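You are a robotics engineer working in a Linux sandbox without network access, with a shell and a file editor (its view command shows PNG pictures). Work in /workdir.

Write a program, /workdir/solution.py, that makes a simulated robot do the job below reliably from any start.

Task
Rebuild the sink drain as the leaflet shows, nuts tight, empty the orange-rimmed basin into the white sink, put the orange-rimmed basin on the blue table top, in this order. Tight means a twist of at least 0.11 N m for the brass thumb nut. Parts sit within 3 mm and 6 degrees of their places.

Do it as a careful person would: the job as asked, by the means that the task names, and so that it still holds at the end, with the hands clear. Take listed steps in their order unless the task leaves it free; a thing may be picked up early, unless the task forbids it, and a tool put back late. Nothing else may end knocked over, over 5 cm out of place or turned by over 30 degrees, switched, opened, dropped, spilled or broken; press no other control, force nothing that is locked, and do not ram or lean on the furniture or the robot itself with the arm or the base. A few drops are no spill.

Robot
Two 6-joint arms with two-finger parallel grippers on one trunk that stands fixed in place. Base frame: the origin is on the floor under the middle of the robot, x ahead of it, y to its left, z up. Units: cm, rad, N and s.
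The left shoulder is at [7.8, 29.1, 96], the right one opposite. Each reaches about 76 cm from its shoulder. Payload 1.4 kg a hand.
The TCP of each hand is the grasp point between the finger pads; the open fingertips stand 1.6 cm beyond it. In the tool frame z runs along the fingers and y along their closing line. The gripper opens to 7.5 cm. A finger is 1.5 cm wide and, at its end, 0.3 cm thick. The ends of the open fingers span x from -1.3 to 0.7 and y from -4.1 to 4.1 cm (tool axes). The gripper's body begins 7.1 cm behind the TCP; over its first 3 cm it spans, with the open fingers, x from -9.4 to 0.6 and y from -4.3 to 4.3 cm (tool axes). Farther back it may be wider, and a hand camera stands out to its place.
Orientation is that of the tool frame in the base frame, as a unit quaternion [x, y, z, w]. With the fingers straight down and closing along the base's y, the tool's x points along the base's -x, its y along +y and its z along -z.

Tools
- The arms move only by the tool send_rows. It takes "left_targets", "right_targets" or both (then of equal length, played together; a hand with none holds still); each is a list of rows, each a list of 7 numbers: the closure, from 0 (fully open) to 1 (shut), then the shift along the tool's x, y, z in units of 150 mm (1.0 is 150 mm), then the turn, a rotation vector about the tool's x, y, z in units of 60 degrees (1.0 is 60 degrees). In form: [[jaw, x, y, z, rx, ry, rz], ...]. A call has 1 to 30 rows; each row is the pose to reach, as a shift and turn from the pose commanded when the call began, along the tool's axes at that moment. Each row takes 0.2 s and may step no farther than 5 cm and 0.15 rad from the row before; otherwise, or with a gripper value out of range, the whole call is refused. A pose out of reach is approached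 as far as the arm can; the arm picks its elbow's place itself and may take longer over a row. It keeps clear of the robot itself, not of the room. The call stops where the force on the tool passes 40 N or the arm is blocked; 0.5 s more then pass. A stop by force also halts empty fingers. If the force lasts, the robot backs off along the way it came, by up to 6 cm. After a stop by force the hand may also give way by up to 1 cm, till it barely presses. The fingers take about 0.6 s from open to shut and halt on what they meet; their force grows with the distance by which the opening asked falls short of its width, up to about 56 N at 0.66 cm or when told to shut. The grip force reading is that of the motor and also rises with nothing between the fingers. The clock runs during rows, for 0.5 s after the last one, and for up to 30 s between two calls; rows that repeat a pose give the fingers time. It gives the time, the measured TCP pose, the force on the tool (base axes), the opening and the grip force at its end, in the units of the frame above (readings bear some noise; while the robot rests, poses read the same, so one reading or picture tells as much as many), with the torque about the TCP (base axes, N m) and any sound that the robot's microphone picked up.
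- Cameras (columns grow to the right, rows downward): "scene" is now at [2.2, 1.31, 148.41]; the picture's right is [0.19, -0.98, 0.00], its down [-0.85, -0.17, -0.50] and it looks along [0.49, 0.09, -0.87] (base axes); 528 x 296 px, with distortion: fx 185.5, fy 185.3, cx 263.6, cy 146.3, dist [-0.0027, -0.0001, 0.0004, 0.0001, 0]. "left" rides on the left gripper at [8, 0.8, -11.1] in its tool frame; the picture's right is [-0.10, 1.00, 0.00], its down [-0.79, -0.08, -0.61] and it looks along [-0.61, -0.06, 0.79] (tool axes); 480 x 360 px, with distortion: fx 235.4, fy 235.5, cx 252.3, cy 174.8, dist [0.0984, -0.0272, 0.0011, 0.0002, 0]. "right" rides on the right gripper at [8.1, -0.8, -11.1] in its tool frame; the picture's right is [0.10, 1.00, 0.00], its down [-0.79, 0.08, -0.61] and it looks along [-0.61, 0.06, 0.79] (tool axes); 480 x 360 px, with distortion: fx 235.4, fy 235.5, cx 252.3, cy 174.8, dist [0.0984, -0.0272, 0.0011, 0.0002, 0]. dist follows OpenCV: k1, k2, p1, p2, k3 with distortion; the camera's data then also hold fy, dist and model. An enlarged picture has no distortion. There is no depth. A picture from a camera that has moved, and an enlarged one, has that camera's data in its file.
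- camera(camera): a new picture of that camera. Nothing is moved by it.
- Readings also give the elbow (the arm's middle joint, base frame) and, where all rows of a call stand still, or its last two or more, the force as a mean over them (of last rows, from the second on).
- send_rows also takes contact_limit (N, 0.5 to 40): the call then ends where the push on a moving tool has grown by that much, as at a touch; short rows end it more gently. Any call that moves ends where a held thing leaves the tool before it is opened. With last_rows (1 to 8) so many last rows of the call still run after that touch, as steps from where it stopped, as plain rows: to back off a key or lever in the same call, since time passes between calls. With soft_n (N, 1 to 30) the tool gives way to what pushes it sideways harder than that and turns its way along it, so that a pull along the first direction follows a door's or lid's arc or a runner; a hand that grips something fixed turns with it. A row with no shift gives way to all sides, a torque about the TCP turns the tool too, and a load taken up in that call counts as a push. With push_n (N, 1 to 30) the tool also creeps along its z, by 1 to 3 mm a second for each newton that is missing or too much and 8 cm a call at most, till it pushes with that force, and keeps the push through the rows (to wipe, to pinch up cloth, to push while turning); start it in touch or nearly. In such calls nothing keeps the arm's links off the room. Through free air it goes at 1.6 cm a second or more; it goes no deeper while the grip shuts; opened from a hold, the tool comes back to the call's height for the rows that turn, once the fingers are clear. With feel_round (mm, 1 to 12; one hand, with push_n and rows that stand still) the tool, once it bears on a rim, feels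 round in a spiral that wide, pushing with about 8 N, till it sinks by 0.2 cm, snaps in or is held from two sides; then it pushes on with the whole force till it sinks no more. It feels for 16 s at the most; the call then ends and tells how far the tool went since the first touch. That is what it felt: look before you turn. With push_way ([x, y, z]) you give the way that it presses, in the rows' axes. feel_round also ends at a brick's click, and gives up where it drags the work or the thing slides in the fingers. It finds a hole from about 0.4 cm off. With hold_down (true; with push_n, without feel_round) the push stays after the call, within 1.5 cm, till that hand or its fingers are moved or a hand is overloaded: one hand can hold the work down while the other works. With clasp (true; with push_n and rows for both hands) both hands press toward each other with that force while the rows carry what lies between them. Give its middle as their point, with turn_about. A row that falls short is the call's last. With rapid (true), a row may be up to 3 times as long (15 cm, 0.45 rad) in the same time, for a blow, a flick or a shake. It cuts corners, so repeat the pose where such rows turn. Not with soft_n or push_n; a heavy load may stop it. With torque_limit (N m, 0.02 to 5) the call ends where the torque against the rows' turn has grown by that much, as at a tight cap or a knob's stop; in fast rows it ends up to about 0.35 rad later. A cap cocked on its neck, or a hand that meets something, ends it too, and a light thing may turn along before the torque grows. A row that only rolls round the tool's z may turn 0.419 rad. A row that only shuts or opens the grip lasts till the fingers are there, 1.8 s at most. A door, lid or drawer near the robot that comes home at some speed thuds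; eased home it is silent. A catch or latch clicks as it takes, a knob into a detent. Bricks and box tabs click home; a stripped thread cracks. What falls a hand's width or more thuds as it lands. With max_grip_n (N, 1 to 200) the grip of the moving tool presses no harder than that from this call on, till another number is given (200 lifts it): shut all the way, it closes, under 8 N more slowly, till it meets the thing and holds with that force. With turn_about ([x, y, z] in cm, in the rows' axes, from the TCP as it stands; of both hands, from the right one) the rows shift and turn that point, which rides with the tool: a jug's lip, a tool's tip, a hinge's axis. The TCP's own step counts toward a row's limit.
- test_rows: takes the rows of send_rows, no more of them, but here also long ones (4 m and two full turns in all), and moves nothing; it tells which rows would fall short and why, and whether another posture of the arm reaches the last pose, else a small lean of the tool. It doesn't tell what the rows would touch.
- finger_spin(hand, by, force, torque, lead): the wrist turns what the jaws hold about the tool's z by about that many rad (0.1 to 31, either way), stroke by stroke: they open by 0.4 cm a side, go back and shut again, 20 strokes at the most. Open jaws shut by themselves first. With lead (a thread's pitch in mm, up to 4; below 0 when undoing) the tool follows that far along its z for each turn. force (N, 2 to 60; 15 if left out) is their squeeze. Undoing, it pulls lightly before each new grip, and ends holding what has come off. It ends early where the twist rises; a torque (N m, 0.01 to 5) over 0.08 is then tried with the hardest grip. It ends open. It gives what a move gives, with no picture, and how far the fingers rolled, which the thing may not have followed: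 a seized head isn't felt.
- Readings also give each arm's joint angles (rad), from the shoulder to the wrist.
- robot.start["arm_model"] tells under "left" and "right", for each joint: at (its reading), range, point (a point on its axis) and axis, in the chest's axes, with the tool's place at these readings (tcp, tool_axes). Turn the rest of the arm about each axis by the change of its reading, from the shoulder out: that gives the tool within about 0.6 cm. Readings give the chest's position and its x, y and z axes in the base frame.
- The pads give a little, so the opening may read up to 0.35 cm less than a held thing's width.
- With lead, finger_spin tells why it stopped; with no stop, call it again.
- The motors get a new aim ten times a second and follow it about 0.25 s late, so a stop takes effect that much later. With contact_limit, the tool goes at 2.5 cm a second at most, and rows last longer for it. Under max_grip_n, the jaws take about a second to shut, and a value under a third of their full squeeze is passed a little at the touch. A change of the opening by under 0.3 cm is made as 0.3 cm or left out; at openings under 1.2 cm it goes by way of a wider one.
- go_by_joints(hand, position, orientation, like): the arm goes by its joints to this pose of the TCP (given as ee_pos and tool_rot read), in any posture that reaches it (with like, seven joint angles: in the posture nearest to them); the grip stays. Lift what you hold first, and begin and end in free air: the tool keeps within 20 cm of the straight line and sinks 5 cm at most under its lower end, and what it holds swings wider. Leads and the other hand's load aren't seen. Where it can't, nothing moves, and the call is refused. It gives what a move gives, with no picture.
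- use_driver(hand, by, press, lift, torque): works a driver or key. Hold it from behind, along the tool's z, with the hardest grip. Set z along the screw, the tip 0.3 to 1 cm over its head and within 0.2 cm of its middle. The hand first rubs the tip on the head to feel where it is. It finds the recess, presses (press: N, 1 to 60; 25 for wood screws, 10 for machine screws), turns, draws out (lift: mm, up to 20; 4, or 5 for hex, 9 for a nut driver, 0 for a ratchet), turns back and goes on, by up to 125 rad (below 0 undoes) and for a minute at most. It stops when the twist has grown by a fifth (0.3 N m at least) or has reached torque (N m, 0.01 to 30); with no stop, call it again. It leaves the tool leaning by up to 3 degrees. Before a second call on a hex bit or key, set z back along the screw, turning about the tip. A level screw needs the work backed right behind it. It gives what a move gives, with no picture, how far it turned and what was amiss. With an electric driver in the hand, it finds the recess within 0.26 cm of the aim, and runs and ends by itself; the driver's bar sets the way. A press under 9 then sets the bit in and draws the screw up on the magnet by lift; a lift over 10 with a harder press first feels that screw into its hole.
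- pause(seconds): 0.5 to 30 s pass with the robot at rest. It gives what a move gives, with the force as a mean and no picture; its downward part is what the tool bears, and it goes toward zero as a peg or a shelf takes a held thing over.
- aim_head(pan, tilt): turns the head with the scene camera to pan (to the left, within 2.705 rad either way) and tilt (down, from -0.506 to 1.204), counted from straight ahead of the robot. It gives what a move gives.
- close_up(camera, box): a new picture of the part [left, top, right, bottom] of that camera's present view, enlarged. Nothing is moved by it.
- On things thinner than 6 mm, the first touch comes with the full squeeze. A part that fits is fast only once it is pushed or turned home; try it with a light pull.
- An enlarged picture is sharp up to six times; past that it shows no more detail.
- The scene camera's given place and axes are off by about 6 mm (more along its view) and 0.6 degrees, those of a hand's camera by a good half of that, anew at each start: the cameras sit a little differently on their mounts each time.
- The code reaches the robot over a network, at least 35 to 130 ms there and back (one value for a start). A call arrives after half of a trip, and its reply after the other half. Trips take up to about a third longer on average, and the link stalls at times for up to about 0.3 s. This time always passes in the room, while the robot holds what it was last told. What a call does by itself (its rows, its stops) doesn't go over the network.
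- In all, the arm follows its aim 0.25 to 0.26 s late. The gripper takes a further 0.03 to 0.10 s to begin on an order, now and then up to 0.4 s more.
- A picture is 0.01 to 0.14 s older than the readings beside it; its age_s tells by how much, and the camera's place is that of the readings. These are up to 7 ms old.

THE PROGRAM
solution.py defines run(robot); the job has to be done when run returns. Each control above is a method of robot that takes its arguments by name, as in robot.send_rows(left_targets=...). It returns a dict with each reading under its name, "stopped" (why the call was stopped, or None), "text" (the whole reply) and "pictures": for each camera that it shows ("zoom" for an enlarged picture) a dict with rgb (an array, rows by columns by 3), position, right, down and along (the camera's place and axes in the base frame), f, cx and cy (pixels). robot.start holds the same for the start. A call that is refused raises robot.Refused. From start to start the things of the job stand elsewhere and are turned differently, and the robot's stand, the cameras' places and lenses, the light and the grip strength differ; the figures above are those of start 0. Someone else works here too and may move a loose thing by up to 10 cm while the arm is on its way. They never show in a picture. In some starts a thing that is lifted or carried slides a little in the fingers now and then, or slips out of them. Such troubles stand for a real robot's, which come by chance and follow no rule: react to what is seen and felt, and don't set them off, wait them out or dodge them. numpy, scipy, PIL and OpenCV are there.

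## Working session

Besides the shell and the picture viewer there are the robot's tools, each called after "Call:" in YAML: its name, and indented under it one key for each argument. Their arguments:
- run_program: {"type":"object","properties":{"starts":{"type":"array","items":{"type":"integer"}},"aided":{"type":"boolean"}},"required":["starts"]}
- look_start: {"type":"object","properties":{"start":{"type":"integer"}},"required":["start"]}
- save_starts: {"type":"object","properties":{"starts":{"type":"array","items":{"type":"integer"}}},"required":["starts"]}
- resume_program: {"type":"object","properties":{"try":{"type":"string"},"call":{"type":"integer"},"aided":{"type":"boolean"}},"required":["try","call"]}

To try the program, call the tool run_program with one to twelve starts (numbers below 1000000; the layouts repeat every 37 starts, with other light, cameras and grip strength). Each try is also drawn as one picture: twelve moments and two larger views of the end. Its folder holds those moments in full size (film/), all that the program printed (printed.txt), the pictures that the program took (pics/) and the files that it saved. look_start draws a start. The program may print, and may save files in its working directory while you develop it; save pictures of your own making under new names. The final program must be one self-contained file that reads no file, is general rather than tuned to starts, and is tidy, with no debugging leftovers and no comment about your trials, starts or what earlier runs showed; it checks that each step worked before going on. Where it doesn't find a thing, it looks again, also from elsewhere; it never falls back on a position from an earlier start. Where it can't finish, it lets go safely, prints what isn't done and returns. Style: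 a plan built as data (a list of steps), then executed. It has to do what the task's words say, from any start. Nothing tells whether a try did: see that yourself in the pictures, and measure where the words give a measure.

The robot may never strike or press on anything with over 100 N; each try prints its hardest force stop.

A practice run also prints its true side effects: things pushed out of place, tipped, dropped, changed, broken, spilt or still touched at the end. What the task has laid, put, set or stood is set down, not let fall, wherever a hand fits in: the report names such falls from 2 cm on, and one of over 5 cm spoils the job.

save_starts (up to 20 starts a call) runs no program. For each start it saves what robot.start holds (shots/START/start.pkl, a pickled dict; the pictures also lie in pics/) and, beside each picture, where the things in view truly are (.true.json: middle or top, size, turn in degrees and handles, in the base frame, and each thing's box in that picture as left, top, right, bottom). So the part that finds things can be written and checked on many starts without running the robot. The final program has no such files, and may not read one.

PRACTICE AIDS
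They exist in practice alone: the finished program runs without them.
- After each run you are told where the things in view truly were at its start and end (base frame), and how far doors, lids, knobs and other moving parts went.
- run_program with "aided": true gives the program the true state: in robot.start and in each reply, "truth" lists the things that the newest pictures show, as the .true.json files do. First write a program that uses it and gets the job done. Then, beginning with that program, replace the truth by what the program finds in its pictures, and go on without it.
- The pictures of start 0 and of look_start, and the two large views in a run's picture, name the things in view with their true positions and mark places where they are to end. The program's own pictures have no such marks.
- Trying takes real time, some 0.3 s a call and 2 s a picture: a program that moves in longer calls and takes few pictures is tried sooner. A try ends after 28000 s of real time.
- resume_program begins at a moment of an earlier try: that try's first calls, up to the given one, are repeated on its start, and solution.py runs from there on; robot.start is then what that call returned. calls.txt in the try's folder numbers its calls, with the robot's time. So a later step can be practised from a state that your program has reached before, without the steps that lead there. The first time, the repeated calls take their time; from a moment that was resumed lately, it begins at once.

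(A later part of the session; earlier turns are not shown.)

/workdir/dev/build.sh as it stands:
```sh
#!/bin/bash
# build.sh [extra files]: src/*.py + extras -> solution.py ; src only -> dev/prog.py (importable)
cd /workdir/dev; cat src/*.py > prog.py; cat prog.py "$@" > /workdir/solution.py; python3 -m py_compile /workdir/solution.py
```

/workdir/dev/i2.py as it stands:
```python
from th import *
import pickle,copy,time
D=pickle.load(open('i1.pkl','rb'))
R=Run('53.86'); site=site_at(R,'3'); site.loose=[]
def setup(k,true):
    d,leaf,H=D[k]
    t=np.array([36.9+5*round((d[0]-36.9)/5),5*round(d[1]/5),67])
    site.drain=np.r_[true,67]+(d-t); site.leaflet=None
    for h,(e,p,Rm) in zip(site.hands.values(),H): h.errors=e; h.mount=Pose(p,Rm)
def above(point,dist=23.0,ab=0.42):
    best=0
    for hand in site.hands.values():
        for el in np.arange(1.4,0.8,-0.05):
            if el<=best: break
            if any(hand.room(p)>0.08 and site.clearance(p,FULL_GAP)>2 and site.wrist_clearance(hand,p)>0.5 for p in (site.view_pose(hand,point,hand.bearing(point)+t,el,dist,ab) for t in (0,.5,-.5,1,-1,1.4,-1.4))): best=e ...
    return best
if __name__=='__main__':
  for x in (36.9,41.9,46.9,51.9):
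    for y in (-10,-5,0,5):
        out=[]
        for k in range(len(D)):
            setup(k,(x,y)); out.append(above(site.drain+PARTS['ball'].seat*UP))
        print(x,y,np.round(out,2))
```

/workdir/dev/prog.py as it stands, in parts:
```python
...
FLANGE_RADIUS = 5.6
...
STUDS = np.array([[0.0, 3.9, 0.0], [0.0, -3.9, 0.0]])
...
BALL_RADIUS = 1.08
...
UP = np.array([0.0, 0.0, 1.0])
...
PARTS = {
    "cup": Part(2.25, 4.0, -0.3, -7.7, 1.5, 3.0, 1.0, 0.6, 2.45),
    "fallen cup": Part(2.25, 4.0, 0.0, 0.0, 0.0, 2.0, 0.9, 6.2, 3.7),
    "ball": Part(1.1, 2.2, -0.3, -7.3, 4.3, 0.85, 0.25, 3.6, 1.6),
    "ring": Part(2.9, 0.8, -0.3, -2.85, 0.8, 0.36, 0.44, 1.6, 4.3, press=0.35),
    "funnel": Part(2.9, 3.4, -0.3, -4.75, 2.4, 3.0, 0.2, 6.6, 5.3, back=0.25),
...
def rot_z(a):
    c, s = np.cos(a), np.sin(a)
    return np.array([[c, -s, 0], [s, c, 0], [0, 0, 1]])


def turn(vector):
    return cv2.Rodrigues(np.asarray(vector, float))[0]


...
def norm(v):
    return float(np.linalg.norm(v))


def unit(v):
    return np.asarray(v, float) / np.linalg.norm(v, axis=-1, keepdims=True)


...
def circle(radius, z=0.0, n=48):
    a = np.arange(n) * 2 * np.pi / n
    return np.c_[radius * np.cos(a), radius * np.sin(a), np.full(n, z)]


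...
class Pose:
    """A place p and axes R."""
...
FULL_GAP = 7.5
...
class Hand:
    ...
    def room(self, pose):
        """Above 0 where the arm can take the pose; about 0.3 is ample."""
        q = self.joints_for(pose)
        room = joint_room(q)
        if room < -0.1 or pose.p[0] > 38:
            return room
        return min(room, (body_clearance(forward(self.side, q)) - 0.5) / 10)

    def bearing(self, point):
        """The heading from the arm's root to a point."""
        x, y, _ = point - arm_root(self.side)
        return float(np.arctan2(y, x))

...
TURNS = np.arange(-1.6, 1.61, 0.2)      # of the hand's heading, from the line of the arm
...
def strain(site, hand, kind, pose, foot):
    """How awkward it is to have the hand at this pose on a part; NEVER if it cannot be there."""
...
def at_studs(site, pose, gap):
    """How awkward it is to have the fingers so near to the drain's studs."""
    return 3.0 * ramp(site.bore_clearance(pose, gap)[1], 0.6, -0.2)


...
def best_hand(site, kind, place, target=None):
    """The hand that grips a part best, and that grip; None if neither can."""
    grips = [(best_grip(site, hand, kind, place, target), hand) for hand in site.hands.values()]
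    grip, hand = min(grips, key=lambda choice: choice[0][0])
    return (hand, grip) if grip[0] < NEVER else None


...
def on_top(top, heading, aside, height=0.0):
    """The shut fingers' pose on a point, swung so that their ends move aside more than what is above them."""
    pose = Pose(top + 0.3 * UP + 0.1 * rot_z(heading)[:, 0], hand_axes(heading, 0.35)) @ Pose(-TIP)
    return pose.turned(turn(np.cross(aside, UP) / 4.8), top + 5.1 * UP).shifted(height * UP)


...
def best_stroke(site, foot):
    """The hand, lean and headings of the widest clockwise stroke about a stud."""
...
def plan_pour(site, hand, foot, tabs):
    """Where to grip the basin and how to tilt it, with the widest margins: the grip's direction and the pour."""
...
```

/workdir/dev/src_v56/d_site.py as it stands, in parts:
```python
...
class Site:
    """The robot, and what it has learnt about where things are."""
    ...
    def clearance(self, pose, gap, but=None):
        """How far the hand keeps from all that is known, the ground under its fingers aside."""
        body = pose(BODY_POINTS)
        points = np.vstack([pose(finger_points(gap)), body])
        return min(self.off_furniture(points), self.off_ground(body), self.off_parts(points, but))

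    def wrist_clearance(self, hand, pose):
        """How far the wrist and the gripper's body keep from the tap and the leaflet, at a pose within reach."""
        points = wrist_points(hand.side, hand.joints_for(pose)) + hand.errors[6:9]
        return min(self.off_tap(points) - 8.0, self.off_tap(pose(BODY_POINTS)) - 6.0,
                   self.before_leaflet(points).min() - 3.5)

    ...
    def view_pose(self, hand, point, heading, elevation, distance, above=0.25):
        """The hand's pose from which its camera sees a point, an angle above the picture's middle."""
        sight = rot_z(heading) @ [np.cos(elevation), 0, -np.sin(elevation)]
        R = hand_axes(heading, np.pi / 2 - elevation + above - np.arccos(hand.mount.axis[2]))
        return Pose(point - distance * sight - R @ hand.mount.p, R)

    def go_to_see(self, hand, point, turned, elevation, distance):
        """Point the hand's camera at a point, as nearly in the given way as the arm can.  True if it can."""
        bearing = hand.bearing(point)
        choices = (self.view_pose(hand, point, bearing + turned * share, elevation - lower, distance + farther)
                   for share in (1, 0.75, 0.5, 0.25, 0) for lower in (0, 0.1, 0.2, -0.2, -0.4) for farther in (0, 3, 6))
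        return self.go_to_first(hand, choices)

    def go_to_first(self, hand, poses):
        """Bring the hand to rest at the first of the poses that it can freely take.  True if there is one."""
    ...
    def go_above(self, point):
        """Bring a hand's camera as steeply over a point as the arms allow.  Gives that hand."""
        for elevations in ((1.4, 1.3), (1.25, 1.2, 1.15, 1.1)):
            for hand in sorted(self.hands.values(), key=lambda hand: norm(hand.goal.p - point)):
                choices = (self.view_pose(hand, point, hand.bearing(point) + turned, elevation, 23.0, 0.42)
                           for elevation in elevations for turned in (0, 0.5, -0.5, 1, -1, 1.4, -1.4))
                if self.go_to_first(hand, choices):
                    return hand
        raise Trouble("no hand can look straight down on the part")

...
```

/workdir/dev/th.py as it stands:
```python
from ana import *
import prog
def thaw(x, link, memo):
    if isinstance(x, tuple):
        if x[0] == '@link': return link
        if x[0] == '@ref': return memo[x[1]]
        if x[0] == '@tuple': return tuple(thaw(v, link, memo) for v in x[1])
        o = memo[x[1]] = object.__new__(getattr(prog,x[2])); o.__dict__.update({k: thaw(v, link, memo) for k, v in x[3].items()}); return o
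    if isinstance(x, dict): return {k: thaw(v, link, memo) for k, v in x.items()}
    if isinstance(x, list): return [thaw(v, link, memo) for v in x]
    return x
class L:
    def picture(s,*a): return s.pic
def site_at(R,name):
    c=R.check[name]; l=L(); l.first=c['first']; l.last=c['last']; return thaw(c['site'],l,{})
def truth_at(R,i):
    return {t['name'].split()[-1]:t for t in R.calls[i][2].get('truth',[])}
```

```bash
cd /workdir/dev; python3 - <<'E'
p='src/d_site.py'; s=open(p).read()
old=s[s.index("        for elevations in ((1.4, 1.3)"):s.index("                if self.go_to_first(hand, choices):\n                    return hand")]
new='''        for slants in ((0.0, 0.1), (0.2,), (0.3, 0.4)):
            for hand in sorted(self.hands.values(), key=lambda hand: norm(hand.goal.p - point)):
                views = [self.view_pose(hand, point, hand.bearing(point) + turned, 1.4, 23.0, 0.42)
                         for turned in (0, 0.5, -0.5, 1, -1, 1.4, -1.4, 1.7, -1.7)]
                choices = (view.turned(turn(-slant * rot_z(hand.bearing(point))[:, 1]), point)
                           for slant in slants for view in views)
'''
s=s.replace(old,new); open(p,'w').write(s)
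E
./build.sh; cat > i5.py <<'E'
from i2 import *
def gtf(self,hand,poses):
    pose = next((p for p in poses if hand.room(p) > 0.08 and self.clearance(p, FULL_GAP) > 2.0 and self.wrist_clearance(hand, p) > 0.5), None)
    self.last=pose; return pose is not None
prog.Site.go_to_first=gtf
def rubcost(way):
    spot=(PARTS["ball"].seat + 2 * BALL_RADIUS) * UP; drain=site.drain; begin,end=-way*.5,way*.6
    def cost(hand, heading):
        return (max(strain(site, hand, 'ball', on_top(drain + spot, heading, aside, height), drain)
                    for aside, height in ((begin, 0.0), (end, 0.0), (begin, 5.0)))
                + at_studs(site, on_top(drain + spot, heading, begin), 0.0))
    return min(cost(hand,h) for hand in site.hands.values() for h in hand.bearing(drain)+TURNS)
for x,y in ((51.9,0),(51.9,-5),(51.9,5),(51.9,-10),(46.9,0),(36.9,0),(36.9,5),(36.9,-10),(36.9,-5)):
    print('drain',x,y)
    for k in range(0,len(D),3):
        setup(k,(x,y)); pt=site.drain+PARTS['ball'].seat*UP
        h=site.go_above(pt); o=['above %.2f%s'%(np.arcsin(unit(site.last(h.mount.p)-pt)[2]),h.name[0])]
        o.append('rub %.1f'%max(rubcost(w) for w in circle(1,n=4)))
        for st in STUDS:
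            try: h,lean,run=best_stroke(site,site.drain+st-.3*UP); o.append('nut %s %.2f %d'%(h.name[0],lean,len(run)))
            except Trouble: o.append('NO NUT')
        for kind in ('cup','ring','funnel','sieve','grate','nut','nut'):
            tgt=site.drain+(STUDS[len(o)%2] if kind=='nut' else 0)
            foot=site.drain+(FLANGE_RADIUS+1.6+PARTS[kind].radius)*rot_z(np.radians(150))[:,0]
            b=best_hand(site,kind,Pose(foot,rot_z(np.pi/2)),tgt); o.append('%s %s'%(kind[:2],'NEVER' if b is None else '%s%.1f/%.2f'%(b[0].name[0],b[1][0],b[1][2])))
        o.append('cal '+' '.join(str(sum(site.go_to_see(h,site.drain,*w) for w in ((0.0, 0.85, 28), (0.9, 0.95, 24), (-0.9, 0.95, 24), (0.0, 0.7, 19), (0.4, 0.7, 22), (-0.4, 0.8, 30)))) for h in site.hands.values()))
        print('  ',*o,sep=' | ')
E
time python3 i5.py
```

```text
drain 51.9 0
   | above 1.36l | rub 0.3 | nut l 0.30 29 | nut r 0.30 29 | cu l0.1/0.35 | ri r0.1/0.35 | fu l0.5/0.30 | si l0.4/0.30 | gr l0.0/0.30 | nu r0.0/0.35 | nu l0.0/0.30 | cal 6 6
   | above 1.40l | rub 0.3 | nut l 0.30 29 | nut r 0.30 28 | cu l0.1/0.35 | ri r0.1/0.40 | fu l0.5/0.30 | si l0.4/0.30 | gr l0.0/0.30 | nu r0.0/0.35 | nu l0.0/0.30 | cal 6 6
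   | above 1.36l | rub 0.7 | nut l 0.30 29 | nut r 0.30 29 | cu l0.1/0.35 | ri r0.1/0.35 | fu l0.5/0.35 | si r0.4/0.35 | gr l0.1/0.30 | nu r0.0/0.35 | nu l0.0/0.30 | cal 6 6
   | above 1.38l | rub 1.4 | nut l 0.30 29 | nut r 0.30 29 | cu r0.1/0.35 | ri r0.1/0.35 | fu r0.5/0.35 | si r0.4/0.35 | gr r0.1/0.30 | nu r0.0/0.35 | nu l0.0/0.30 | cal 6 6
   | above 1.36l | rub 0.3 | nut l 0.30 29 | nut r 0.30 29 | cu l0.1/0.35 | ri r0.1/0.35 | fu l0.5/0.30 | si l0.4/0.30 | gr l0.0/0.30 | nu r0.0/0.35 | nu l0.0/0.30 | cal 6 6
   | above 1.40l | rub 0.4 | nut l 0.30 29 | nut r 0.30 29 | cu l0.1/0.35 | ri r0.1/0.40 | fu l0.5/0.30 | si l0.4/0.30 | gr l0.0/0.30 | nu r0.0/0.35 | nu l0.0/0.30 | cal 6 6
   | above 1.38l | rub 1.2 | nut l 0.30 29 | nut r 0.30 29 | cu r0.1/0.35 | ri r0.1/0.35 | fu r0.5/0.35 | si r0.4/0.35 | gr r0.1/0.30 | nu r0.0/0.35 | nu l0.0/0.30 | cal 6 6
drain 51.9 -5
   | above 1.38l | rub 0.0 | nut l 0.30 21 | nut r 0.30 29 | cu r0.0/0.35 | ri r0.1/0.30 | fu r0.5/0.30 | si r0.3/0.30 | gr r0.0/0.30 | nu r0.0/0.35 | nu l0.0/0.35 | cal 6 6
   | above 1.38l | rub 0.0 | nut l 0.30 21 | nut r 0.30 29 | cu r0.0/0.35 | ri r0.1/0.35 | fu r0.5/0.30 | si r0.3/0.30 | gr r0.0/0.30 | nu r0.0/0.35 | nu r0.0/0.35 | cal 6 6
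   | above 1.38l | rub 0.0 | nut r 0.30 25 | nut r 0.30 29 | cu r0.0/0.35 | ri r0.1/0.30 | fu r0.5/0.30 | si r0.3/0.30 | gr r0.0/0.30 | nu r0.0/0.35 | nu r0.0/0.35 | cal 6 6
   | above 1.40r | rub 0.0 | nut r 0.38 25 | nut r 0.30 29 | cu r0.0/0.35 | ri r0.1/0.30 | fu r0.5/0.30 | si r0.3/0.30 | gr r0.0/0.30 | nu r0.0/0.35 | nu r0.0/0.35 | cal 6 6
   | above 1.38l | rub 0.0 | nut l 0.30 21 | nut r 0.30 29 | cu r0.0/0.35 | ri r0.1/0.30 | fu r0.5/0.30 | si r0.3/0.30 | gr r0.0/0.30 | nu r0.0/0.35 | nu r0.0/0.35 | cal 6 6
   | above 1.38l | rub 0.0 | nut l 0.30 20 | nut r 0.30 29 | cu r0.0/0.35 | ri r0.1/0.30 | fu r0.5/0.30 | si r0.3/0.30 | gr r0.0/0.30 | nu r0.0/0.35 | nu l0.0/0.35 | cal 6 6
   | above 1.40r | rub 0.0 | nut r 0.38 25 | nut r 0.30 29 | cu r0.0/0.35 | ri r0.1/0.30 | fu r0.5/0.30 | si r0.3/0.30 | gr r0.0/0.30 | nu r0.0/0.35 | nu r0.0/0.35 | cal 6 6
drain 51.9 5
   | above 1.40l | rub 0.0 | nut l 0.30 29 | nut l 0.30 29 | cu l0.0/0.35 | ri l0.1/0.25 | fu l0.5/0.00 | si l0.3/0.10 | gr l0.0/0.30 | nu r0.0/0.35 | nu l0.0/0.35 | cal 6 6
   | above 1.40l | rub 0.0 | nut l 0.30 29 | nut l 0.30 27 | cu l0.0/0.35 | ri l0.1/0.25 | fu l0.5/0.30 | si l0.3/0.30 | gr l0.0/0.30 | nu l0.0/0.35 | nu l0.0/0.35 | cal 6 6
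   | above 1.40l | rub 0.0 | nut l 0.30 29 | nut l 0.30 25 | cu l0.0/0.35 | ri l0.1/0.25 | fu l0.5/0.00 | si l0.3/0.10 | gr l0.0/0.30 | nu r0.0/0.35 | nu l0.0/0.35 | cal 6 6
   | above 1.40l | rub 0.0 | nut l 0.30 29 | nut l 0.38 25 | cu l0.0/0.35 | ri l0.1/0.25 | fu l0.5/0.30 | si l0.3/0.10 | gr l0.0/0.30 | nu r0.0/0.35 | nu l0.0/0.35 | cal 6 6
   | above 1.36l | rub 0.0 | nut l 0.30 29 | nut l 0.30 28 | cu l0.0/0.35 | ri l0.1/0.25 | fu l0.5/0.00 | si l0.3/0.10 | gr l0.0/0.30 | nu r0.0/0.35 | nu l0.0/0.35 | cal 6 6
   | above 1.40l | rub 0.0 | nut l 0.30 29 | nut l 0.30 27 | cu l0.0/0.35 | ri l0.1/0.25 | fu l0.5/0.00 | si l0.3/0.10 | gr l0.0/0.30 | nu l0.0/0.35 | nu l0.0/0.35 | cal 6 6
   | above 1.40l | rub 0.0 | nut l 0.30 29 | nut l 0.38 24 | cu l0.0/0.35 | ri l0.1/0.25 | fu l0.5/0.30 | si l0.3/0.30 | gr l0.0/0.30 | nu r0.0/0.35 | nu l0.0/0.35 | cal 6 6
drain 51.9 -10
   | above 1.40r | rub 0.0 | nut r 0.30 29 | nut r 0.30 29 | cu r0.0/0.35 | ri r0.1/0.30 | fu r0.5/0.30 | si r0.4/0.30 | gr r0.0/0.30 | nu r0.0/0.35 | nu r0.0/0.35 | cal 6 6
   | above 1.33r | rub 0.0 | nut r 0.30 29 | nut r 0.30 29 | cu r0.0/0.35 | ri r0.1/0.30 | fu r0.5/0.30 | si r0.4/0.30 | gr r0.0/0.30 | nu r0.0/0.30 | nu r0.0/0.30 | cal 6 6
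   | above 1.33r | rub 0.0 | nut r 0.30 29 | nut r 0.30 29 | cu r0.0/0.35 | ri r0.1/0.30 | fu r0.5/0.30 | si r0.4/0.30 | gr r0.0/0.30 | nu r0.0/0.30 | nu r0.0/0.30 | cal 6 6
   | above 1.33r | rub 0.0 | nut r 0.30 29 | nut r 0.30 29 | cu r0.0/0.35 | ri r0.1/0.30 | fu r0.5/0.30 | si r0.4/0.30 | gr r0.0/0.30 | nu r0.0/0.35 | nu r0.0/0.35 | cal 6 6
   | above 1.33r | rub 0.0 | nut r 0.30 29 | nut r 0.30 29 | cu r0.0/0.35 | ri r0.1/0.30 | fu r0.5/0.30 | si r0.4/0.30 | gr r0.0/0.30 | nu r0.0/0.30 | nu r0.0/0.30 | cal 6 6
   | above 1.33r | rub 0.0 | nut r 0.30 29 | nut r 0.30 29 | cu r0.0/0.35 | ri r0.1/0.30 | fu r0.5/0.30 | si r0.4/0.30 | gr r0.0/0.30 | nu r0.0/0.35 | nu r0.0/0.35 | cal 6 6
   | above 1.33r | rub 0.0 | nut r 0.30 29 | nut r 0.30 29 | cu r0.0/0.35 | ri r0.1/0.30 | fu r0.5/0.30 | si r0.4/0.30 | gr r0.0/0.30 | nu r0.0/0.30 | nu r0.0/0.30 | cal 6 6
drain 46.9 0
   | above 1.40l | rub 0.0 | nut l 0.30 29 | nut l 0.30 29 | cu l0.1/0.35 | ri r0.1/0.30 | fu r0.5/0.30 | si r0.3/0.30 | gr l0.0/0.30 | nu r0.0/0.35 | nu r0.0/0.35 | cal 6 6
   | above 1.40l | rub 0.0 | nut l 0.30 29 | nut l 0.30 29 | cu l0.1/0.35 | ri r0.1/0.35 | fu r0.5/0.30 | si r0.3/0.30 | gr l0.0/0.30 | nu r0.0/0.35 | nu r0.0/0.35 | cal 6 6
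   | above 1.40l | rub 0.0 | nut l 0.30 29 | nut l 0.30 29 | cu l0.1/0.35 | ri r0.1/0.35 | fu r0.5/0.30 | si r0.3/0.30 | gr l0.0/0.30 | nu r0.0/0.35 | nu r0.0/0.35 | cal 6 6
   | above 1.40l | rub 0.0 | nut l 0.30 29 | nut l 0.30 28 | cu l0.1/0.35 | ri r0.1/0.35 | fu r0.5/0.30 | si r0.3/0.30 | gr l0.0/0.30 | nu r0.0/0.35 | nu r0.0/0.35 | cal 6 6
   | above 1.40l | rub 0.0 | nut l 0.30 29 | nut l 0.30 29 | cu l0.1/0.35 | ri r0.1/0.35 | fu r0.5/0.30 | si r0.3/0.30 | gr l0.0/0.30 | nu r0.0/0.35 | nu r0.0/0.35 | cal 6 6
   | above 1.40l | rub 0.0 | nut l 0.30 29 | nut l 0.30 29 | cu l0.1/0.35 | ri r0.1/0.35 | fu l0.5/0.00 | si l0.3/0.30 | gr l0.0/0.30 | nu r0.0/0.35 | nu r0.0/0.35 | cal 6 6
   | above 1.40l | rub 0.0 | nut l 0.30 29 | nut l 0.30 28 | cu l0.1/0.35 | ri r0.1/0.35 | fu l0.5/0.00 | si l0.3/0.30 | gr l0.0/0.30 | nu r0.0/0.35 | nu r0.0/0.35 | cal 6 6
drain 36.9 0
   | above 1.40l | rub 0.1 | nut l 0.30 29 | nut l 0.30 29 | cu r0.1/0.35 | ri r0.0/0.35 | fu r0.5/0.30 | si r0.3/0.30 | gr r0.1/0.30 | nu r0.0/0.35 | nu r0.0/0.35 | cal 6 6
   | above 1.40l | rub 0.0 | nut l 0.30 29 | nut l 0.30 29 | cu r0.1/0.35 | ri r0.0/0.35 | fu r0.5/0.30 | si r0.3/0.30 | gr r0.1/0.25 | nu r0.0/0.35 | nu r0.0/0.35 | cal 6 6
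   | above 1.40l | rub 0.1 | nut l 0.30 29 | nut l 0.30 29 | cu r0.1/0.35 | ri r0.0/0.35 | fu r0.5/0.30 | si r0.3/0.30 | gr r0.1/0.25 | nu r0.0/0.35 | nu r0.0/0.35 | cal 6 6
   | above 1.40l | rub 0.1 | nut l 0.30 29 | nut l 0.30 29 | cu r0.1/0.35 | ri r0.0/0.35 | fu r0.5/0.30 | si r0.3/0.30 | gr r0.1/0.30 | nu r0.0/0.35 | nu r0.0/0.35 | cal 6 6
   | above 1.40l | rub 0.1 | nut l 0.30 29 | nut l 0.30 29 | cu r0.1/0.35 | ri r0.0/0.35 | fu r0.5/0.30 | si r0.3/0.30 | gr r0.1/0.30 | nu r0.0/0.35 | nu r0.0/0.35 | cal 6 6
   | above 1.40l | rub 0.0 | nut l 0.30 29 | nut l 0.30 29 | cu r0.1/0.35 | ri r0.0/0.35 | fu r0.5/0.30 | si r0.3/0.30 | gr r0.1/0.25 | nu r0.0/0.35 | nu r0.0/0.35 | cal 6 6
   | above 1.40l | rub 0.0 | nut l 0.30 29 | nut l 0.30 29 | cu r0.1/0.35 | ri r0.0/0.35 | fu r0.5/0.30 | si r0.3/0.30 | gr r0.1/0.25 | nu r0.0/0.35 | nu r0.0/0.35 | cal 6 6
drain 36.9 5
   | above 1.40l | rub 0.0 | nut l 0.30 29 | nut l 0.30 29 | cu l0.1/0.30 | ri r0.0/0.35 | fu r0.5/0.30 | si r0.3/0.30 | gr r0.1/0.25 | nu r0.0/0.35 | nu r0.0/0.35 | cal 6 6
   | above 1.40l | rub 0.0 | nut l 0.30 29 | nut l 0.30 29 | cu l0.1/0.35 | ri r0.0/0.35 | fu r0.5/0.30 | si r0.3/0.30 | gr r0.1/0.30 | nu r0.0/0.35 | nu r0.0/0.35 | cal 6 6
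   | above 1.40l | rub 0.0 | nut l 0.30 29 | nut l 0.30 29 | cu l0.1/0.30 | ri r0.0/0.35 | fu r0.5/0.30 | si r0.3/0.30 | gr r0.1/0.30 | nu r0.0/0.35 | nu r0.0/0.35 | cal 6 6
   | above 1.40l | rub 0.0 | nut l 0.30 29 | nut l 0.30 29 | cu l0.1/0.35 | ri r0.0/0.35 | fu r0.5/0.30 | si r0.3/0.30 | gr r0.1/0.30 | nu r0.0/0.35 | nu r0.0/0.35 | cal 6 6
   | above 1.40l | rub 0.0 | nut l 0.30 29 | nut l 0.30 29 | cu l0.1/0.35 | ri r0.0/0.35 | fu r0.5/0.30 | si r0.3/0.30 | gr r0.1/0.30 | nu r0.0/0.35 | nu r0.0/0.35 | cal 6 6
   | above 1.40l | rub 0.0 | nut l 0.30 29 | nut l 0.30 29 | cu l0.1/0.35 | ri r0.0/0.35 | fu r0.5/0.30 | si r0.3/0.30 | gr r0.1/0.30 | nu r0.0/0.35 | nu r0.0/0.35 | cal 6 6
   | above 1.40l | rub 0.0 | nut l 0.30 29 | nut l 0.30 29 | cu l0.1/0.35 | ri r0.0/0.35 | fu r0.5/0.30 | si r0.3/0.30 | gr r0.1/0.30 | nu r0.0/0.35 | nu r0.0/0.35 | cal 6 6
drain 36.9 -10
   | above 1.40l | rub 0.0 | nut l 0.30 29 | nut l 0.30 29 | cu r0.1/0.35 | ri r0.1/0.35 | fu l0.5/0.30 | si l0.3/0.30 | gr r0.1/0.25 | nu r0.0/0.35 | nu r0.0/0.35 | cal 6 6
   | above 1.40l | rub 0.0 | nut l 0.30 29 | nut l 0.30 29 | cu r0.1/0.35 | ri r0.1/0.35 | fu l0.5/0.30 | si l0.3/0.30 | gr r0.1/0.30 | nu r0.0/0.35 | nu r0.0/0.35 | cal 6 6
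   | above 1.40l | rub 0.0 | nut l 0.30 29 | nut l 0.30 29 | cu r0.1/0.35 | ri r0.1/0.35 | fu l0.5/0.00 | si l0.3/0.30 | gr l0.1/0.30 | nu r0.0/0.35 | nu r0.0/0.35 | cal 6 6
   | above 1.40l | rub 0.0 | nut l 0.30 29 | nut r 0.30 29 | cu r0.1/0.35 | ri r0.1/0.35 | fu l0.5/0.00 | si l0.3/0.30 | gr l0.1/0.30 | nu r0.0/0.35 | nu r0.0/0.35 | cal 6 6
   | above 1.40l | rub 0.0 | nut l 0.30 29 | nut l 0.30 28 | cu r0.1/0.35 | ri r0.1/0.35 | fu l0.5/0.30 | si l0.3/0.30 | gr r0.1/0.25 | nu r0.0/0.35 | nu r0.0/0.35 | cal 6 6
   | above 1.40l | rub 0.0 | nut l 0.30 29 | nut l 0.30 29 | cu r0.1/0.35 | ri r0.1/0.35 | fu l0.5/0.30 | si l0.3/0.30 | gr r0.1/0.30 | nu r0.0/0.35 | nu r0.0/0.35 | cal 6 6
   | above 1.40l | rub 0.0 | nut l 0.30 29 | nut l 0.38 28 | cu r0.1/0.35 | ri r0.1/0.35 | fu l0.5/0.00 | si l0.3/0.30 | gr l0.1/0.25 | nu r0.0/0.35 | nu r0.0/0.35 | cal 6 6
drain 36.9 -5
   | above 1.40l | rub 0.0 | nut l 0.30 29 | nut l 0.30 29 | cu r0.1/0.35 | ri r0.1/0.35 | fu r0.5/0.30 | si r0.3/0.30 | gr r0.1/0.30 | nu r0.0/0.35 | nu r0.0/0.35 | cal 6 6
   | above 1.40l | rub 0.0 | nut l 0.30 29 | nut l 0.30 29 | cu r0.1/0.35 | ri r0.0/0.35 | fu r0.5/0.30 | si r0.3/0.30 | gr r0.1/0.30 | nu r0.0/0.35 | nu r0.0/0.35 | cal 6 6
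   | above 1.40l | rub 0.0 | nut l 0.30 29 | nut l 0.30 29 | cu r0.1/0.35 | ri r0.0/0.35 | fu r0.5/0.30 | si l0.3/0.10 | gr l0.1/0.30 | nu r0.0/0.35 | nu r0.0/0.35 | cal 6 6
   | above 1.40l | rub 0.0 | nut l 0.30 29 | nut l 0.30 29 | cu r0.1/0.35 | ri r0.1/0.35 | fu l0.5/0.00 | si l0.3/0.30 | gr l0.1/0.30 | nu r0.0/0.35 | nu r0.0/0.35 | cal 6 6
   | above 1.40l | rub 0.0 | nut l 0.30 29 | nut l 0.30 29 | cu r0.1/0.35 | ri r0.1/0.35 | fu r0.5/0.30 | si r0.3/0.30 | gr r0.1/0.30 | nu r0.0/0.35 | nu r0.0/0.35 | cal 6 6
   | above 1.40l | rub 0.0 | nut l 0.30 29 | nut l 0.30 29 | cu r0.1/0.35 | ri r0.1/0.35 | fu r0.5/0.30 | si r0.3/0.30 | gr r0.1/0.30 | nu r0.0/0.35 | nu r0.0/0.35 | cal 6 6
   | above 1.40l | rub 0.0 | nut l 0.30 29 | nut l 0.30 29 | cu r0.1/0.35 | ri r0.0/0.35 | fu l0.5/0.00 | si l0.3/0.30 | gr l0.1/0.30 | nu r0.0/0.35 | nu r0.0/0.35 | cal 6 6
real	7m13.068s
user	7m8.091s
sys	0m0.188s
```

```bash
cd /workdir/dev; cat > i6.py <<'E'
import json,glob
for s in range(20):
    T=json.load(open('/workdir/shots/%d/pics/000_scene.true.json'%s))
    T=T if isinstance(T,list) else T.get('things',T)
    b=[t for t in T if 'basin' in t['name']]; top=[t for t in T if 'table' in t['name']]
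    print(s,[t.get('top') for t in top],[t.get('middle') for t in b])
E
python3 i6.py; cat > i7.py <<'E'
from i2 import *
import time
hand=site.hands['right']
for x in (51.9,46.9,41.9,36.9):
  for y in (0,5,-5,-10):
    setup(4,(x,y)); out=[]
    for dx in (-12,-3,6,19):
        for dy in (-34,-39,-46):
            foot=site.drain+[dx,dy,7]
            try:
                n=0
                for tabs in (0.0,0.8,1.6,2.4):
                    try: plan_pour(site,hand,foot,tabs); n+=1
                    except Trouble: pass
                out.append(str(n))
            except Trouble: out.append('X')
        out.append('|')
    print(x,y,*out,flush=True)
E
(timeout 3000 python3 i7.py > i7.txt 2>&1 &) ; sleep 100; cat i7.txt
```

```text
0 [[57.9, -5.0, 74.0]] [None]
1 [[57.9, -5.0, 74.0]] [None]
2 [[62.9, -5.0, 74.0]] [None]
3 [[57.9, 5.0, 74.0]] [None]
4 [[62.9, -10.0, 74.0]] [None]
5 [[57.9, -10.0, 74.0]] [None]
6 [[52.9, 0.0, 74.0]] [None]
7 [[57.9, -5.0, 74.0]] [None]
8 [[52.9, 0.0, 74.0]] [None]
9 [[47.9, -10.0, 74.0]] [None]
10 [[52.9, 5.0, 74.0]] [None]
11 [[52.9, -10.0, 74.0]] [None]
12 [[62.9, 5.0, 74.0]] [None]
13 [[57.9, 5.0, 74.0]] [None]
14 [[57.9, 0.0, 74.0]] [None]
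15 [[52.9, -5.0, 74.0]] [None]
16 [[62.9, -10.0, 74.0]] [None]
17 [[57.9, -5.0, 74.0]] [None]
18 [[52.9, 5.0, 74.0]] [None]
19 [[52.9, -10.0, 74.0]] [None]
51.9 0 4 4 4 | 4 4 4 | 4 4 4 | 4 4 4 |
```

```bash
cd /workdir/dev; cat src/b_vision.py
```

```text
# ------------------------------------------------------------------ pictures

class View:
    """A picture with its camera's pose and lens."""

    def __init__(self, picture, white=None):
        self.raw = cv2.GaussianBlur(picture["rgb"].astype(np.float32), (0, 0), 0.9)
        self.height, self.width = self.raw.shape[:2]
        axes = np.array([picture["right"], picture["down"], picture["along"]], float).T
        self.read = Pose(picture["position"], Rotation.from_matrix(axes).as_matrix())
        self.camera = self.read
        self.focal = np.array([picture["f"], picture.get("fy", picture["f"])], float)
        self.middle = np.array([picture["cx"], picture["cy"]], float)
        self.distortion = np.array(picture.get("dist", np.zeros(5)), float)
        self.joints = self.tool = self.solids = None
        self.balance(np.full(3, 170.0) if white is None else white)

    def balance(self, white):
        self.image = ((self.raw + 3) / white).astype(np.float32)

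    def pixels(self, points):
        inside = (np.asarray(points, float) - self.camera.p) @ self.camera.R
        depth = np.maximum(inside[..., 2], 1e-3)
        x, y = inside[..., 0] / depth, inside[..., 1] / depth
        r = np.minimum(x * x + y * y, 2.5)
        k1, k2, p1, p2, k3 = self.distortion
        grow = 1 + r * (k1 + r * (k2 + r * k3))
        return np.stack([x * grow + 2 * p1 * x * y + p2 * (r + 2 * x * x),
                         y * grow + 2 * p2 * x * y + p1 * (r + 2 * y * y)], -1) * self.focal + self.middle

    def colours(self, pixels):
        pixels = np.asarray(pixels, np.float32)
        flat = pixels if pixels.ndim == 3 else pixels.reshape(1, -1, 2)
        found = cv2.remap(self.image, flat[..., 0], flat[..., 1], cv2.INTER_LINEAR, borderMode=cv2.BORDER_REPLICATE)
        return found.reshape(pixels.shape[:-1] + (3,))

    def colours_at(self, points):
        return self.colours(self.pixels(points))

    def within(self, pixels):
        u, v = pixels[..., 0], pixels[..., 1]
        return (u >= 2) & (v >= 2) & (u < self.width - 3) & (v < self.height - 3)

    def sees(self, points):
        """Which points lie in the picture, and not behind the camera's own hand."""
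        seen = self.within(self.pixels(points))
        if self.solids is not None:
            to_tool = self.tool.inverse()
            seen &= ~hidden_by(self.solids, to_tool(self.camera.p), to_tool(points))
        return seen

    def scale(self, point):
        """Pixels for each cm at that point."""
        return self.focal[0] / max(1.0, (point - self.camera.p) @ self.camera.axis)

    def box_round(self, points, zoom=6.0):
        """The box to enlarge to have these points in it."""
        pixels = self.pixels(points)
        size = np.array([self.width, self.height], float)
        low, high = np.clip(pixels.min(0), 0, size), np.clip(pixels.max(0), 0, size)
        half = size / 2 * np.clip(((high - low) / size).max(), 1 / zoom, 1)
        middle = np.clip((low + high) / 2, half, size - half)
        return [float(x) for x in np.r_[middle - half, middle + half]]


def hue(colours):
    """Redness and blueness against green, and brightness, of white-balanced colours."""
    red, green, blue = colours[..., 0], colours[..., 1], colours[..., 2]
    return np.log(red / green), np.log(blue / green), (red + green + blue) / 3


def looks_like(kind, colours):
    """From 0 to 1, how well the colours suit that kind of thing."""
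    red, blue, bright = hue(colours)
    if kind == "cup":
        return ramp(red, -0.33, -0.55) * ramp(blue, 0.25, 0.1)
    if kind == "funnel":
        return ramp(blue, 0.3, 0.45)
    if kind == "sieve":
        return ramp(blue, -0.35, -0.6) * ramp(red, 0.6, 0.45)
    if kind == "nut":
        return ramp(blue, -0.12, -0.3) * ramp(red, 0.6, 0.45)
    if kind in ("ball", "basin"):
        return ramp(red, 0.3, 0.55)
    if kind == "grate":
        cream = ramp(blue, -0.02, -0.07) * ramp(blue, -0.45, -0.3) * ramp(np.abs(red), 0.2, 0.12)
        return cream * ramp(bright, 0.25, 0.4)
    if kind == "ring":
        return ramp(bright, 0.34, 0.22) * ramp(np.abs(red), 0.35, 0.22) * ramp(np.abs(blue), 0.35, 0.22)
    return ramp(np.abs(red), 0.22, 0.14) * ramp(np.abs(blue), 0.22, 0.14)


# ------------------------------------------------------------------ fitting round things to a picture

@dataclass(frozen=True)
class Rim:
    """A circle of a thing; its own surface lies inside (1) or outside (-1) of it."""
    radius: float
    z: float
    solid: int = 1
    arc: str = "all"        # or the half that is "near" to or "far" from the camera


RIMS = {
    "cup": [Rim(2.01, 4.0), Rim(1.755, 4.0, -1)],
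    "ball": [],
    "ring": [Rim(2.9, 0.13, 1, "near"), Rim(2.89, 0.67, 1, "far"), Rim(2.44, 0.77, -1, "near"),
             Rim(2.4, 0.03, -1, "far")],
    "funnel": [Rim(2.89, 3.4), Rim(2.2, 3.4, -1), Rim(2.89, 2.7, 1, "near")],
    "sieve": [Rim(2.9, 1.5), Rim(1.78, 1.5, -1), Rim(2.89, 0.98, 1, "near")],
    "grate": [Rim(4.7, 0.3), Rim(4.7, 0.02, 1, "near")],
    "nut": [Rim(0.88, 1.4), Rim(0.26, 1.4, -1), Rim(0.885, 0.0, 1, "near")],
    "basin": [Rim(14.25, 11.5), Rim(12.85, 10.15, -1, "far")],
    "drain": [Rim(FLANGE_RADIUS, 0.0), Rim(4.82, -0.08), Rim(3.03, -0.62)],
    "flange": [Rim(FLANGE_RADIUS, 0.0), Rim(4.82, -0.08, 1, "far")],
}

# the parts that can fall over: points of their hulls, and the tilt at which they lie on their sides
HULLS = {"cup": drum(0.0, 2.1, 4.0, 36), "nut": drum(0.0, 0.88, 1.4, 36),
         "funnel": np.vstack([circle(1.2), drum(2.7 * UP, 2.9, 0.7, 36)])}
LYING = {"cup": np.pi / 2, "nut": np.pi / 2, "funnel": 1.0}


@dataclass
class Fit:
    pose: Pose
    support: float          # the share of the visible outline at which an edge was found
    seen: float             # the share of the outline that is visible
    weight: np.ndarray      # what the edges tell of place and tilt, as an information matrix

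    def good(self, support=0.6, seen=0.3):
        return self.support >= support and self.seen >= seen


def fallen(kind, pose):
    return kind in HULLS and pose.tilt > 0.7


def silhouette(corners, eye):
    """Even points round a convex body as an eye sees it, with tangents and directions into it."""
    rays = (corners - eye) @ swing(UP, unit(corners.mean(0) - eye))
    loop = corners[ConvexHull(rays[:, :2] / rays[:, 2:]).vertices]
    loop = np.vstack([loop, loop[:1]])
    run = np.r_[0, np.cumsum(np.linalg.norm(np.diff(loop, axis=0), axis=1))]
    even = np.arange(72) * run[-1] / 72
    points, ahead = (np.transpose([np.interp(even + more, run, x) for x in loop.T]) for more in (0, 0.01))
    return points, unit(ahead - points), unit(corners.mean(0) - points)


def outline(kind, pose, eye):
    """Points of the thing's edges, tangents and directions into its surface, in its own frame."""
    eye = pose.inverse()(eye)
    if fallen(kind, pose):
        return silhouette(HULLS[kind], eye)
    if kind == "ball":
        sight = eye - BALL_RADIUS * UP
        ring = circle(1.0) @ swing(UP, unit(sight)).T
        sine = BALL_RADIUS / norm(sight)
        points = BALL_RADIUS * (UP + ring * np.sqrt(1 - sine ** 2) + unit(sight) * sine)
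        return points, np.cross(unit(sight), ring), -ring
    points, tangents, inward = [], [], []
    for rim in RIMS[kind]:
        out = circle(1.0, n=int(np.clip(24 + 16 * rim.radius, 24, 120)))
        facing = out @ eye - rim.radius
        out = out[{"all": np.ones(len(out), bool), "near": facing > 0.5, "far": facing < -0.5}[rim.arc]]
        points.append(out * rim.radius + rim.z * UP)
        tangents.append(np.cross(UP, out))
        inward.append(-rim.solid * out)
    return np.vstack(points), np.vstack(tangents), np.vstack(inward)


def edge_strengths(view, kind, pose, pixels, normals, reach):
    """Along each outward normal: how much each place looks like the thing's edge, and the gradient."""
    steps = np.arange(-reach - 2.5, reach + 2.6, 0.5)
    places = pixels[:, None] + normals[:, None] * steps[None, :, None]
    colours = view.colours(places)
    inner, outer = colours[:, :-10], colours[:, 10:]
    gradient = np.linalg.norm(colours[:, 6:-4] - colours[:, 4:-6], axis=-1)
    contrast = gradient / (np.linalg.norm(inner + outer, axis=-1) / 2 + 0.15)
    strength = np.tanh(contrast / 0.04) * looks_like(kind, inner) * view.within(places[:, 5:-5])
    ratio = outer.sum(-1) / inner.sum(-1)
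    if kind in ("drain", "flange"):
        strength *= np.maximum(ramp(ratio, 1.0, 1.06), 0.5 * (kind == "flange")) * looks_like(kind, outer)
    elif kind == "ring":
        strength *= ramp(ratio, 1.15, 1.5)
    elif kind == "ball" or fallen(kind, pose):
        strength *= 1 - 0.9 * looks_like(kind, outer)
    peak = np.zeros(gradient.shape, bool)
    peak[:, 1:-1] = (gradient[:, 1:-1] >= gradient[:, :-2]) & (gradient[:, 1:-1] > gradient[:, 2:])
    before, after = np.roll(gradient, 1, 1), np.roll(gradient, -1, 1)
    fine = 0.25 * np.clip((before - after) / np.minimum(before - 2 * gradient + after, -1e-9), -1, 1)
    return strength * peak, steps[5:-5] + fine


def fit(view, kind, guess, spread, tilt, mask=None, pivot=None):
    """Find the pose of a round thing near a guess.

    Spread and tilt (about its foot, or a pivot) say how far off the guess may be; mask tells which points are in sight.
    """
    sigma = np.r_[np.broadcast_to(spread, 3), np.broadcast_to(tilt, 2)]
    dice = np.random.default_rng(0)
    state = np.zeros(5)

    def posed(x):
        return guess.turned(turn(guess.R @ [x[3], x[4], 0]), pivot).shifted(x[:3])

    pivot = guess.p if pivot is None else pivot
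    play = max(sigma[:3].max(), sigma[3:].max() * norm(guess.p - pivot))
    first = float(np.clip(2.5 * play * view.scale(guess.p), 4, 40))
    nothing = Fit(guess, 0.0, 0.0, np.zeros((5, 5)))
    for stage, reach in enumerate((first, max(4.0, first / 3), 3.0, 2.0)):
        pose = posed(state)
        points, tangents, inward = outline(kind, pose, view.camera.p)
        seen = view.sees(pose(points))
        if mask is not None:
            seen &= mask(pose(points))
        if seen.sum() < 8:
            return nothing
        points, tangents, inward = points[seen], tangents[seen], inward[seen]
        pixels = view.pixels(pose(points))
        normals = unit(view.pixels(pose(points + 0.01 * tangents)) - pixels)[:, ::-1] * [1, -1]
        normals *= -np.sign(((view.pixels(pose(points + 0.01 * inward)) - pixels) * normals).sum(1))[:, None]
        slope = np.stack([((view.pixels(posed(state + 1e-3 * e)(points)) - pixels) * normals).sum(1)
                          for e in np.eye(5)], 1) * 1e3 * sigma
        strength, offset = edge_strengths(view, kind, pose, pixels, normals, np.ceil(reach))
        rows, columns = np.nonzero(strength > 0.15)
        if len(rows) < 6:
            return nothing
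        prior, step = state / sigma, np.zeros(5)
        if stage < 2:
            odds = strength[rows, columns] ** 2
            picks = dice.choice(len(rows), (600, 4), p=odds / odds.sum())
            a, b = slope[rows[picks]], offset[rows[picks], columns[picks]]
            steps = np.linalg.solve(a.transpose(0, 2, 1) @ a + 0.3 * np.eye(5),
                                    a.transpose(0, 2, 1) @ b[..., None] - 0.3 * prior[:, None])[..., 0]
            steps[0] = 0
            near = np.max([np.roll(strength, k, 1) * np.exp(-(k / 4.0) ** 2) for k in range(-6, 7)], 0)
            index = np.round(2 * (steps @ slope.T + np.ceil(reach))).astype(int)
            inside = (index >= 0) & (index < near.shape[1])
            score = (near[np.arange(len(near)), np.clip(index, 0, near.shape[1] - 1)] * inside).sum(1)
            step = steps[np.argmax(score - 0.7 * ((steps + prior) ** 2).sum(1))]
        for width in (2.0, 1.5, 1.0, 1.0, 0.8):
            pull = strength * np.exp(-0.5 * ((offset - (slope @ step)[:, None]) / width) ** 2)
            best = pull.argmax(1)
            weight, wanted = pull[np.arange(len(pull)), best], offset[np.arange(len(pull)), best]
            information = slope.T @ (slope * weight[:, None])
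            step = np.linalg.solve(information + np.eye(5), slope.T @ (weight * wanted) - prior)
        state = state + step * sigma
    found = (weight > 0.15) & (np.abs(wanted - slope @ step) < 1.2)
    return Fit(posed(state), float(found.mean()), float(seen.mean()), information / np.outer(sigma, sigma))


# ------------------------------------------------------------------ finding things in a picture

# the height at which a thing shows its colour, between which radii, and from where on it must not
PATCHES = {"cup": (2.6, 0, 1.7, 3.7), "ball": (1.1, 0, 0.8, 1.7), "ring": (0.5, 2.4, 2.9, 3.5),
           "funnel": (3.0, 0, 2.5, 3.9), "sieve": (1.4, 1.9, 2.7, 3.5), "grate": (0.3, 3.5, 4.5, 5.2),
           "nut": (0.9, 0, 0.7, 1.5), "basin": (11.3, 13.3, 14.1, 16.5)}


def grid(low, high, z, step):
    x, y = np.meshgrid(np.arange(low[0], high[0], step), np.arange(low[1], high[1], step), indexing="ij")
    return np.stack([x, y, np.full(x.shape, z)], -1)


def patch_scores(view, kind, places):
    """For each place of a grid, up to 1, how well the picture shows such a thing standing there."""
    z, inner, outer, beyond = PATCHES[kind]
    step = places[1, 0, 0] - places[0, 0, 0]
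    seen = view.sees(places.reshape(-1, 3) + z * UP).reshape(places.shape[:2]).astype(np.float32)
    colours = view.colours_at(places + z * UP)
    like = looks_like(kind, colours)
    if kind == "ring":
        red, _, bright = hue(colours)
        around, share = (cv2.GaussianBlur(values, (0, 0), 1.5 / step) for values in (np.log(bright) * seen, seen))
        like = ramp(around / (share + 1e-6) - np.log(bright), 0.1, 0.4) * ramp(np.abs(red), 0.45, 0.3)
    steps = np.arange(-int((beyond + 0.7) / step), int((beyond + 0.7) / step) + 1) * step
    radius = np.hypot(*np.meshgrid(steps, steps))

    def mean(low, high, least):
        kernel = ((radius >= low) & (radius <= high)).astype(np.float32)
        total, count = (cv2.filter2D(values.astype(np.float32), -1, kernel, borderType=cv2.BORDER_CONSTANT)
                        for values in (like * seen, seen))
        return total / np.maximum(count, least * kernel.sum())

    scores = mean(inner, outer, 0.6) - 2 * mean(beyond, beyond + 0.7, 0.3)
    return scores - 2 * mean(0, 1.7, 0.3) if kind == "ring" else scores


def best_patch(places, scores):
    """The middle of the best-scoring patch, and its score."""
    best = np.unravel_index(scores.argmax(), scores.shape)
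    weights = np.clip(scores - scores[best] + 0.1, 0, None) * (level_distance(places, places[best]) < 1.5)
    return np.tensordot(weights, places, 2) / weights.sum(), float(scores[best])


def find_leaflet(view, drain):
    """The line x = a y + b on which the white leaflet stands behind the parts, or None."""
    places = grid(drain[:2] + (8, 20), drain[:2] + (34, 44), TABLE_Z, 0.25)[:, ::4]
    pixels = view.pixels(places)
    red, blue, bright = hue(view.colours(pixels))
    white = (np.abs(blue - red) < 0.15) & (blue > -0.1) & (bright > 0.5) & view.within(pixels)
    begins = white[:-4] & white[2:-2] & white[4:]
    feet = np.array([places[column.argmax(), k] for k, column in enumerate(begins.T) if column.any()])
    if len(feet) < 8:
        return None
    lines = [np.polyfit([a[1], b[1]], [a[0], b[0]], 1) for k, a in enumerate(feet) for b in feet[k + 5:]]
    on_line = max((np.abs(np.polyval(line, feet[:, 1]) - feet[:, 0]) < 0.5 for line in lines if abs(line[0]) < 0.5),
                  key=np.sum, default=np.zeros(1))
    return np.polyfit(feet[on_line, 1], feet[on_line, 0], 1) if on_line.sum() >= 8 else None


def finger_corner(view, which, gap):
    """The pixel of the outer corner of a dark finger's end against a brighter ground, or None."""
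    ends = view.tool([[0.7, which * (gap / 2 + y), z] for y, z in ((0.3, 1.6), (0.5, 0.1), (0.0, 1.6))])
    corner, back, inner = view.pixels(ends)
    steps = np.arange(-1.2, 1.2, 0.008) * view.scale(ends[0])
    places = corner + np.stack(np.meshgrid(steps, steps), -1)
    score = 1.0
    for along, other, shares in ((back - corner, inner - corner, np.linspace(0.1, 0.8, 8)),
                                 (inner - corner, back - corner, np.linspace(0.3, 0.7, 3))):
        out = unit(along)[::-1] * [1.2, -1.2]
        out *= -np.sign(out @ other)
        sides = [[hue(view.colours(places + share * along + way * out))[2] for share in shares] for way in (1, -1)]
        score = score * np.clip(np.log(np.divide(*sides)), 0, None).mean(0) * ramp(np.mean(sides[1], 0), 0.9, 0.7)
    if score.max() < 0.02:
        return None
    best = places[np.unravel_index(score.argmax(), score.shape)]
    weights = np.clip(score - 0.8 * score.max(), 0, None) * (np.linalg.norm(places - best, axis=-1) < 4)
    return np.tensordot(weights, places, 2) / weights.sum()


def find_flange(view, around, reach):
    """The middle of a dark disc on the sink's white floor, and that white; None if there is none."""
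    step = 0.4
    x, y = np.meshgrid(*[np.arange(-reach - 9, reach + 9, step)] * 2, indexing="ij")
    places = np.stack([x + around[0], y + around[1], np.full(x.shape, FLOOR_Z)], -1)
    seen = view.sees(places.reshape(-1, 3)).reshape(x.shape).astype(np.float32)
    red, blue, bright = hue(view.colours_at(places))
    level = (np.log(bright) - 2 * np.maximum(0, blue - red - 0.25)).astype(np.float32)
    u, v = np.meshgrid(*[np.arange(-21, 22) * step] * 2, indexing="ij")
    radius, angle = np.hypot(u, v), np.arctan2(v, u)

    def mean(where):
        kernel = (where / where.sum()).astype(np.float32)
        share = cv2.filter2D(seen, -1, kernel, borderType=cv2.BORDER_CONSTANT)
        return cv2.filter2D(level * seen, -1, kernel, borderType=cv2.BORDER_CONSTANT) / (share + 1e-6), share

    contrasts = []
    for k in range(8):
        sector = np.abs(wrap(angle - k * np.pi / 4)) < np.pi / 8
        (inner, inner_seen), (outer, outer_seen) = (mean(sector & (radius > low) & (radius < high))
                                                    for low, high in ((3.8, 5.4), (6.0, 7.6)))
        contrasts.append(np.where(np.minimum(inner_seen, outer_seen) > 0.4, np.minimum(outer - inner, 0.5), 0))
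    score = np.sort(contrasts, 0)[1:].mean(0) * (np.maximum(np.abs(x), np.abs(y)) <= reach)
    best = np.unravel_index(score.argmax(), score.shape)
    if score[best] < 0.2:
        return None
    distance = np.linalg.norm(places - places[best], axis=-1)
    floor = view.pixels(places[(distance > 6.5) & (distance < 9) & (seen > 0)]).round().astype(int)
    whites = view.raw[floor[:, 1], floor[:, 0]] + 3
    return places[best], whites[whites.sum(1) >= np.median(whites.sum(1))].mean(0)


def find_studs(view, drain):
    """The direction in which the drain's two studs stand, or None."""
    angles = np.pi / 2 + np.arange(-0.35, 0.35, 0.005)
    scores = np.zeros(len(angles))
    for way in (0, np.pi):
        feet = drain(STUDS[0, 1] * np.c_[np.cos(angles + way), np.sin(angles + way), 0 * angles])
        aside = unit(np.cross(UP, feet - view.camera.p))[:, None]
        middles = feet[:, None] + np.linspace(0.0, 0.8, 9)[:, None] * UP
        seen = view.sees(middles.reshape(-1, 3)).reshape(middles.shape[:2])
        for side in (-1, 1):
            inner, outer = (np.log(hue(view.colours_at(middles + side * r * aside))[2]) for r in (0.21, 0.29))
            scores += (np.tanh(np.abs(inner - outer) / 0.15) * seen).mean(1)
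    return peak(angles, scores) if scores.max() > 1.5 * np.median(scores) else None


def peak(places, scores):
    """Where the scores are highest, finer than their steps."""
    best = scores.argmax()
    weights = np.clip(scores - (0.8 * scores[best] + 0.2 * np.median(scores)), 0, None)
    weights[np.abs(np.arange(len(scores)) - best) > 12] = 0
    return float(weights @ places / max(weights.sum(), 1e-9))


def find_holes(view, grate):
    """The direction in which the grate's two holes lie, or None."""
    angles = np.arange(-1.7, 1.7, 0.01)
    scores, count = np.zeros(len(angles)), np.zeros(len(angles))
    for way in (0, np.pi):
        middles = STUDS[0, 1] * np.c_[np.cos(angles + way), np.sin(angles + way), 0 * angles] + 0.3 * UP
        rims = [grate.with_yaw(0.0)(middles[:, None] + circle(radius, n=16)) for radius in (0.29, 0.47)]
        seen = view.sees(rims[1].reshape(-1, 3)).reshape(len(angles), -1).mean(1) > 0.7
        colours = np.log([view.colours_at(rim) for rim in rims])
        inner, outer = np.tanh(np.linalg.norm(colours - np.median(colours[1], 1)[:, None], axis=-1) / 0.2).mean(2)
        scores += seen * (inner - outer)
        count += seen
    scores /= np.maximum(count, 1) ** 0.5
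    return peak(angles, scores) if scores.max() > 0.35 else None


def true_tilt(view, kind, pose):
    """The tilt of a part that fits a picture as if upright.  A cup or nut must show its hole, a nut the narrow one."""
    def unlike(radius, face):
        ring, face = np.log([view.colours_at(pose(circle(r, PARTS[kind].height))) for r in (radius, face)])
        return np.tanh(np.linalg.norm(ring - np.median(face, 0), axis=-1) / 0.25).mean()

    if kind == "nut" and unlike(0.12, 0.56) < 0.9:
        return LYING[kind]
    if kind == "nut" and unlike(0.36, 0.56) > unlike(0.56, 0.56) + 0.4 or kind == "cup" and unlike(1.2, 1.88) < 0.8:
        return np.pi
    return 0.0


def find_tabs(view, basin):
    """The direction in which the basin's two orange tabs lie."""
    angles = np.arange(0, np.pi, 0.03)
    turns = angles[:, None] + np.r_[np.linspace(-0.22, 0.22, 9), np.pi + np.linspace(-0.22, 0.22, 9)]
    points = basin + np.stack([15.4 * np.cos(turns), 15.4 * np.sin(turns), np.full(turns.shape, 11.1)], -1)
    seen = view.sees(points.reshape(-1, 3)).reshape(turns.shape)
    scores = (looks_like("basin", view.colours_at(points)) * seen).sum(1) / np.maximum(seen.sum(1), 9)
    weights = np.clip(scores - 0.8 * scores.max(), 0, None)
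    return float(np.angle(weights @ np.exp(2j * angles)) / 2)
```

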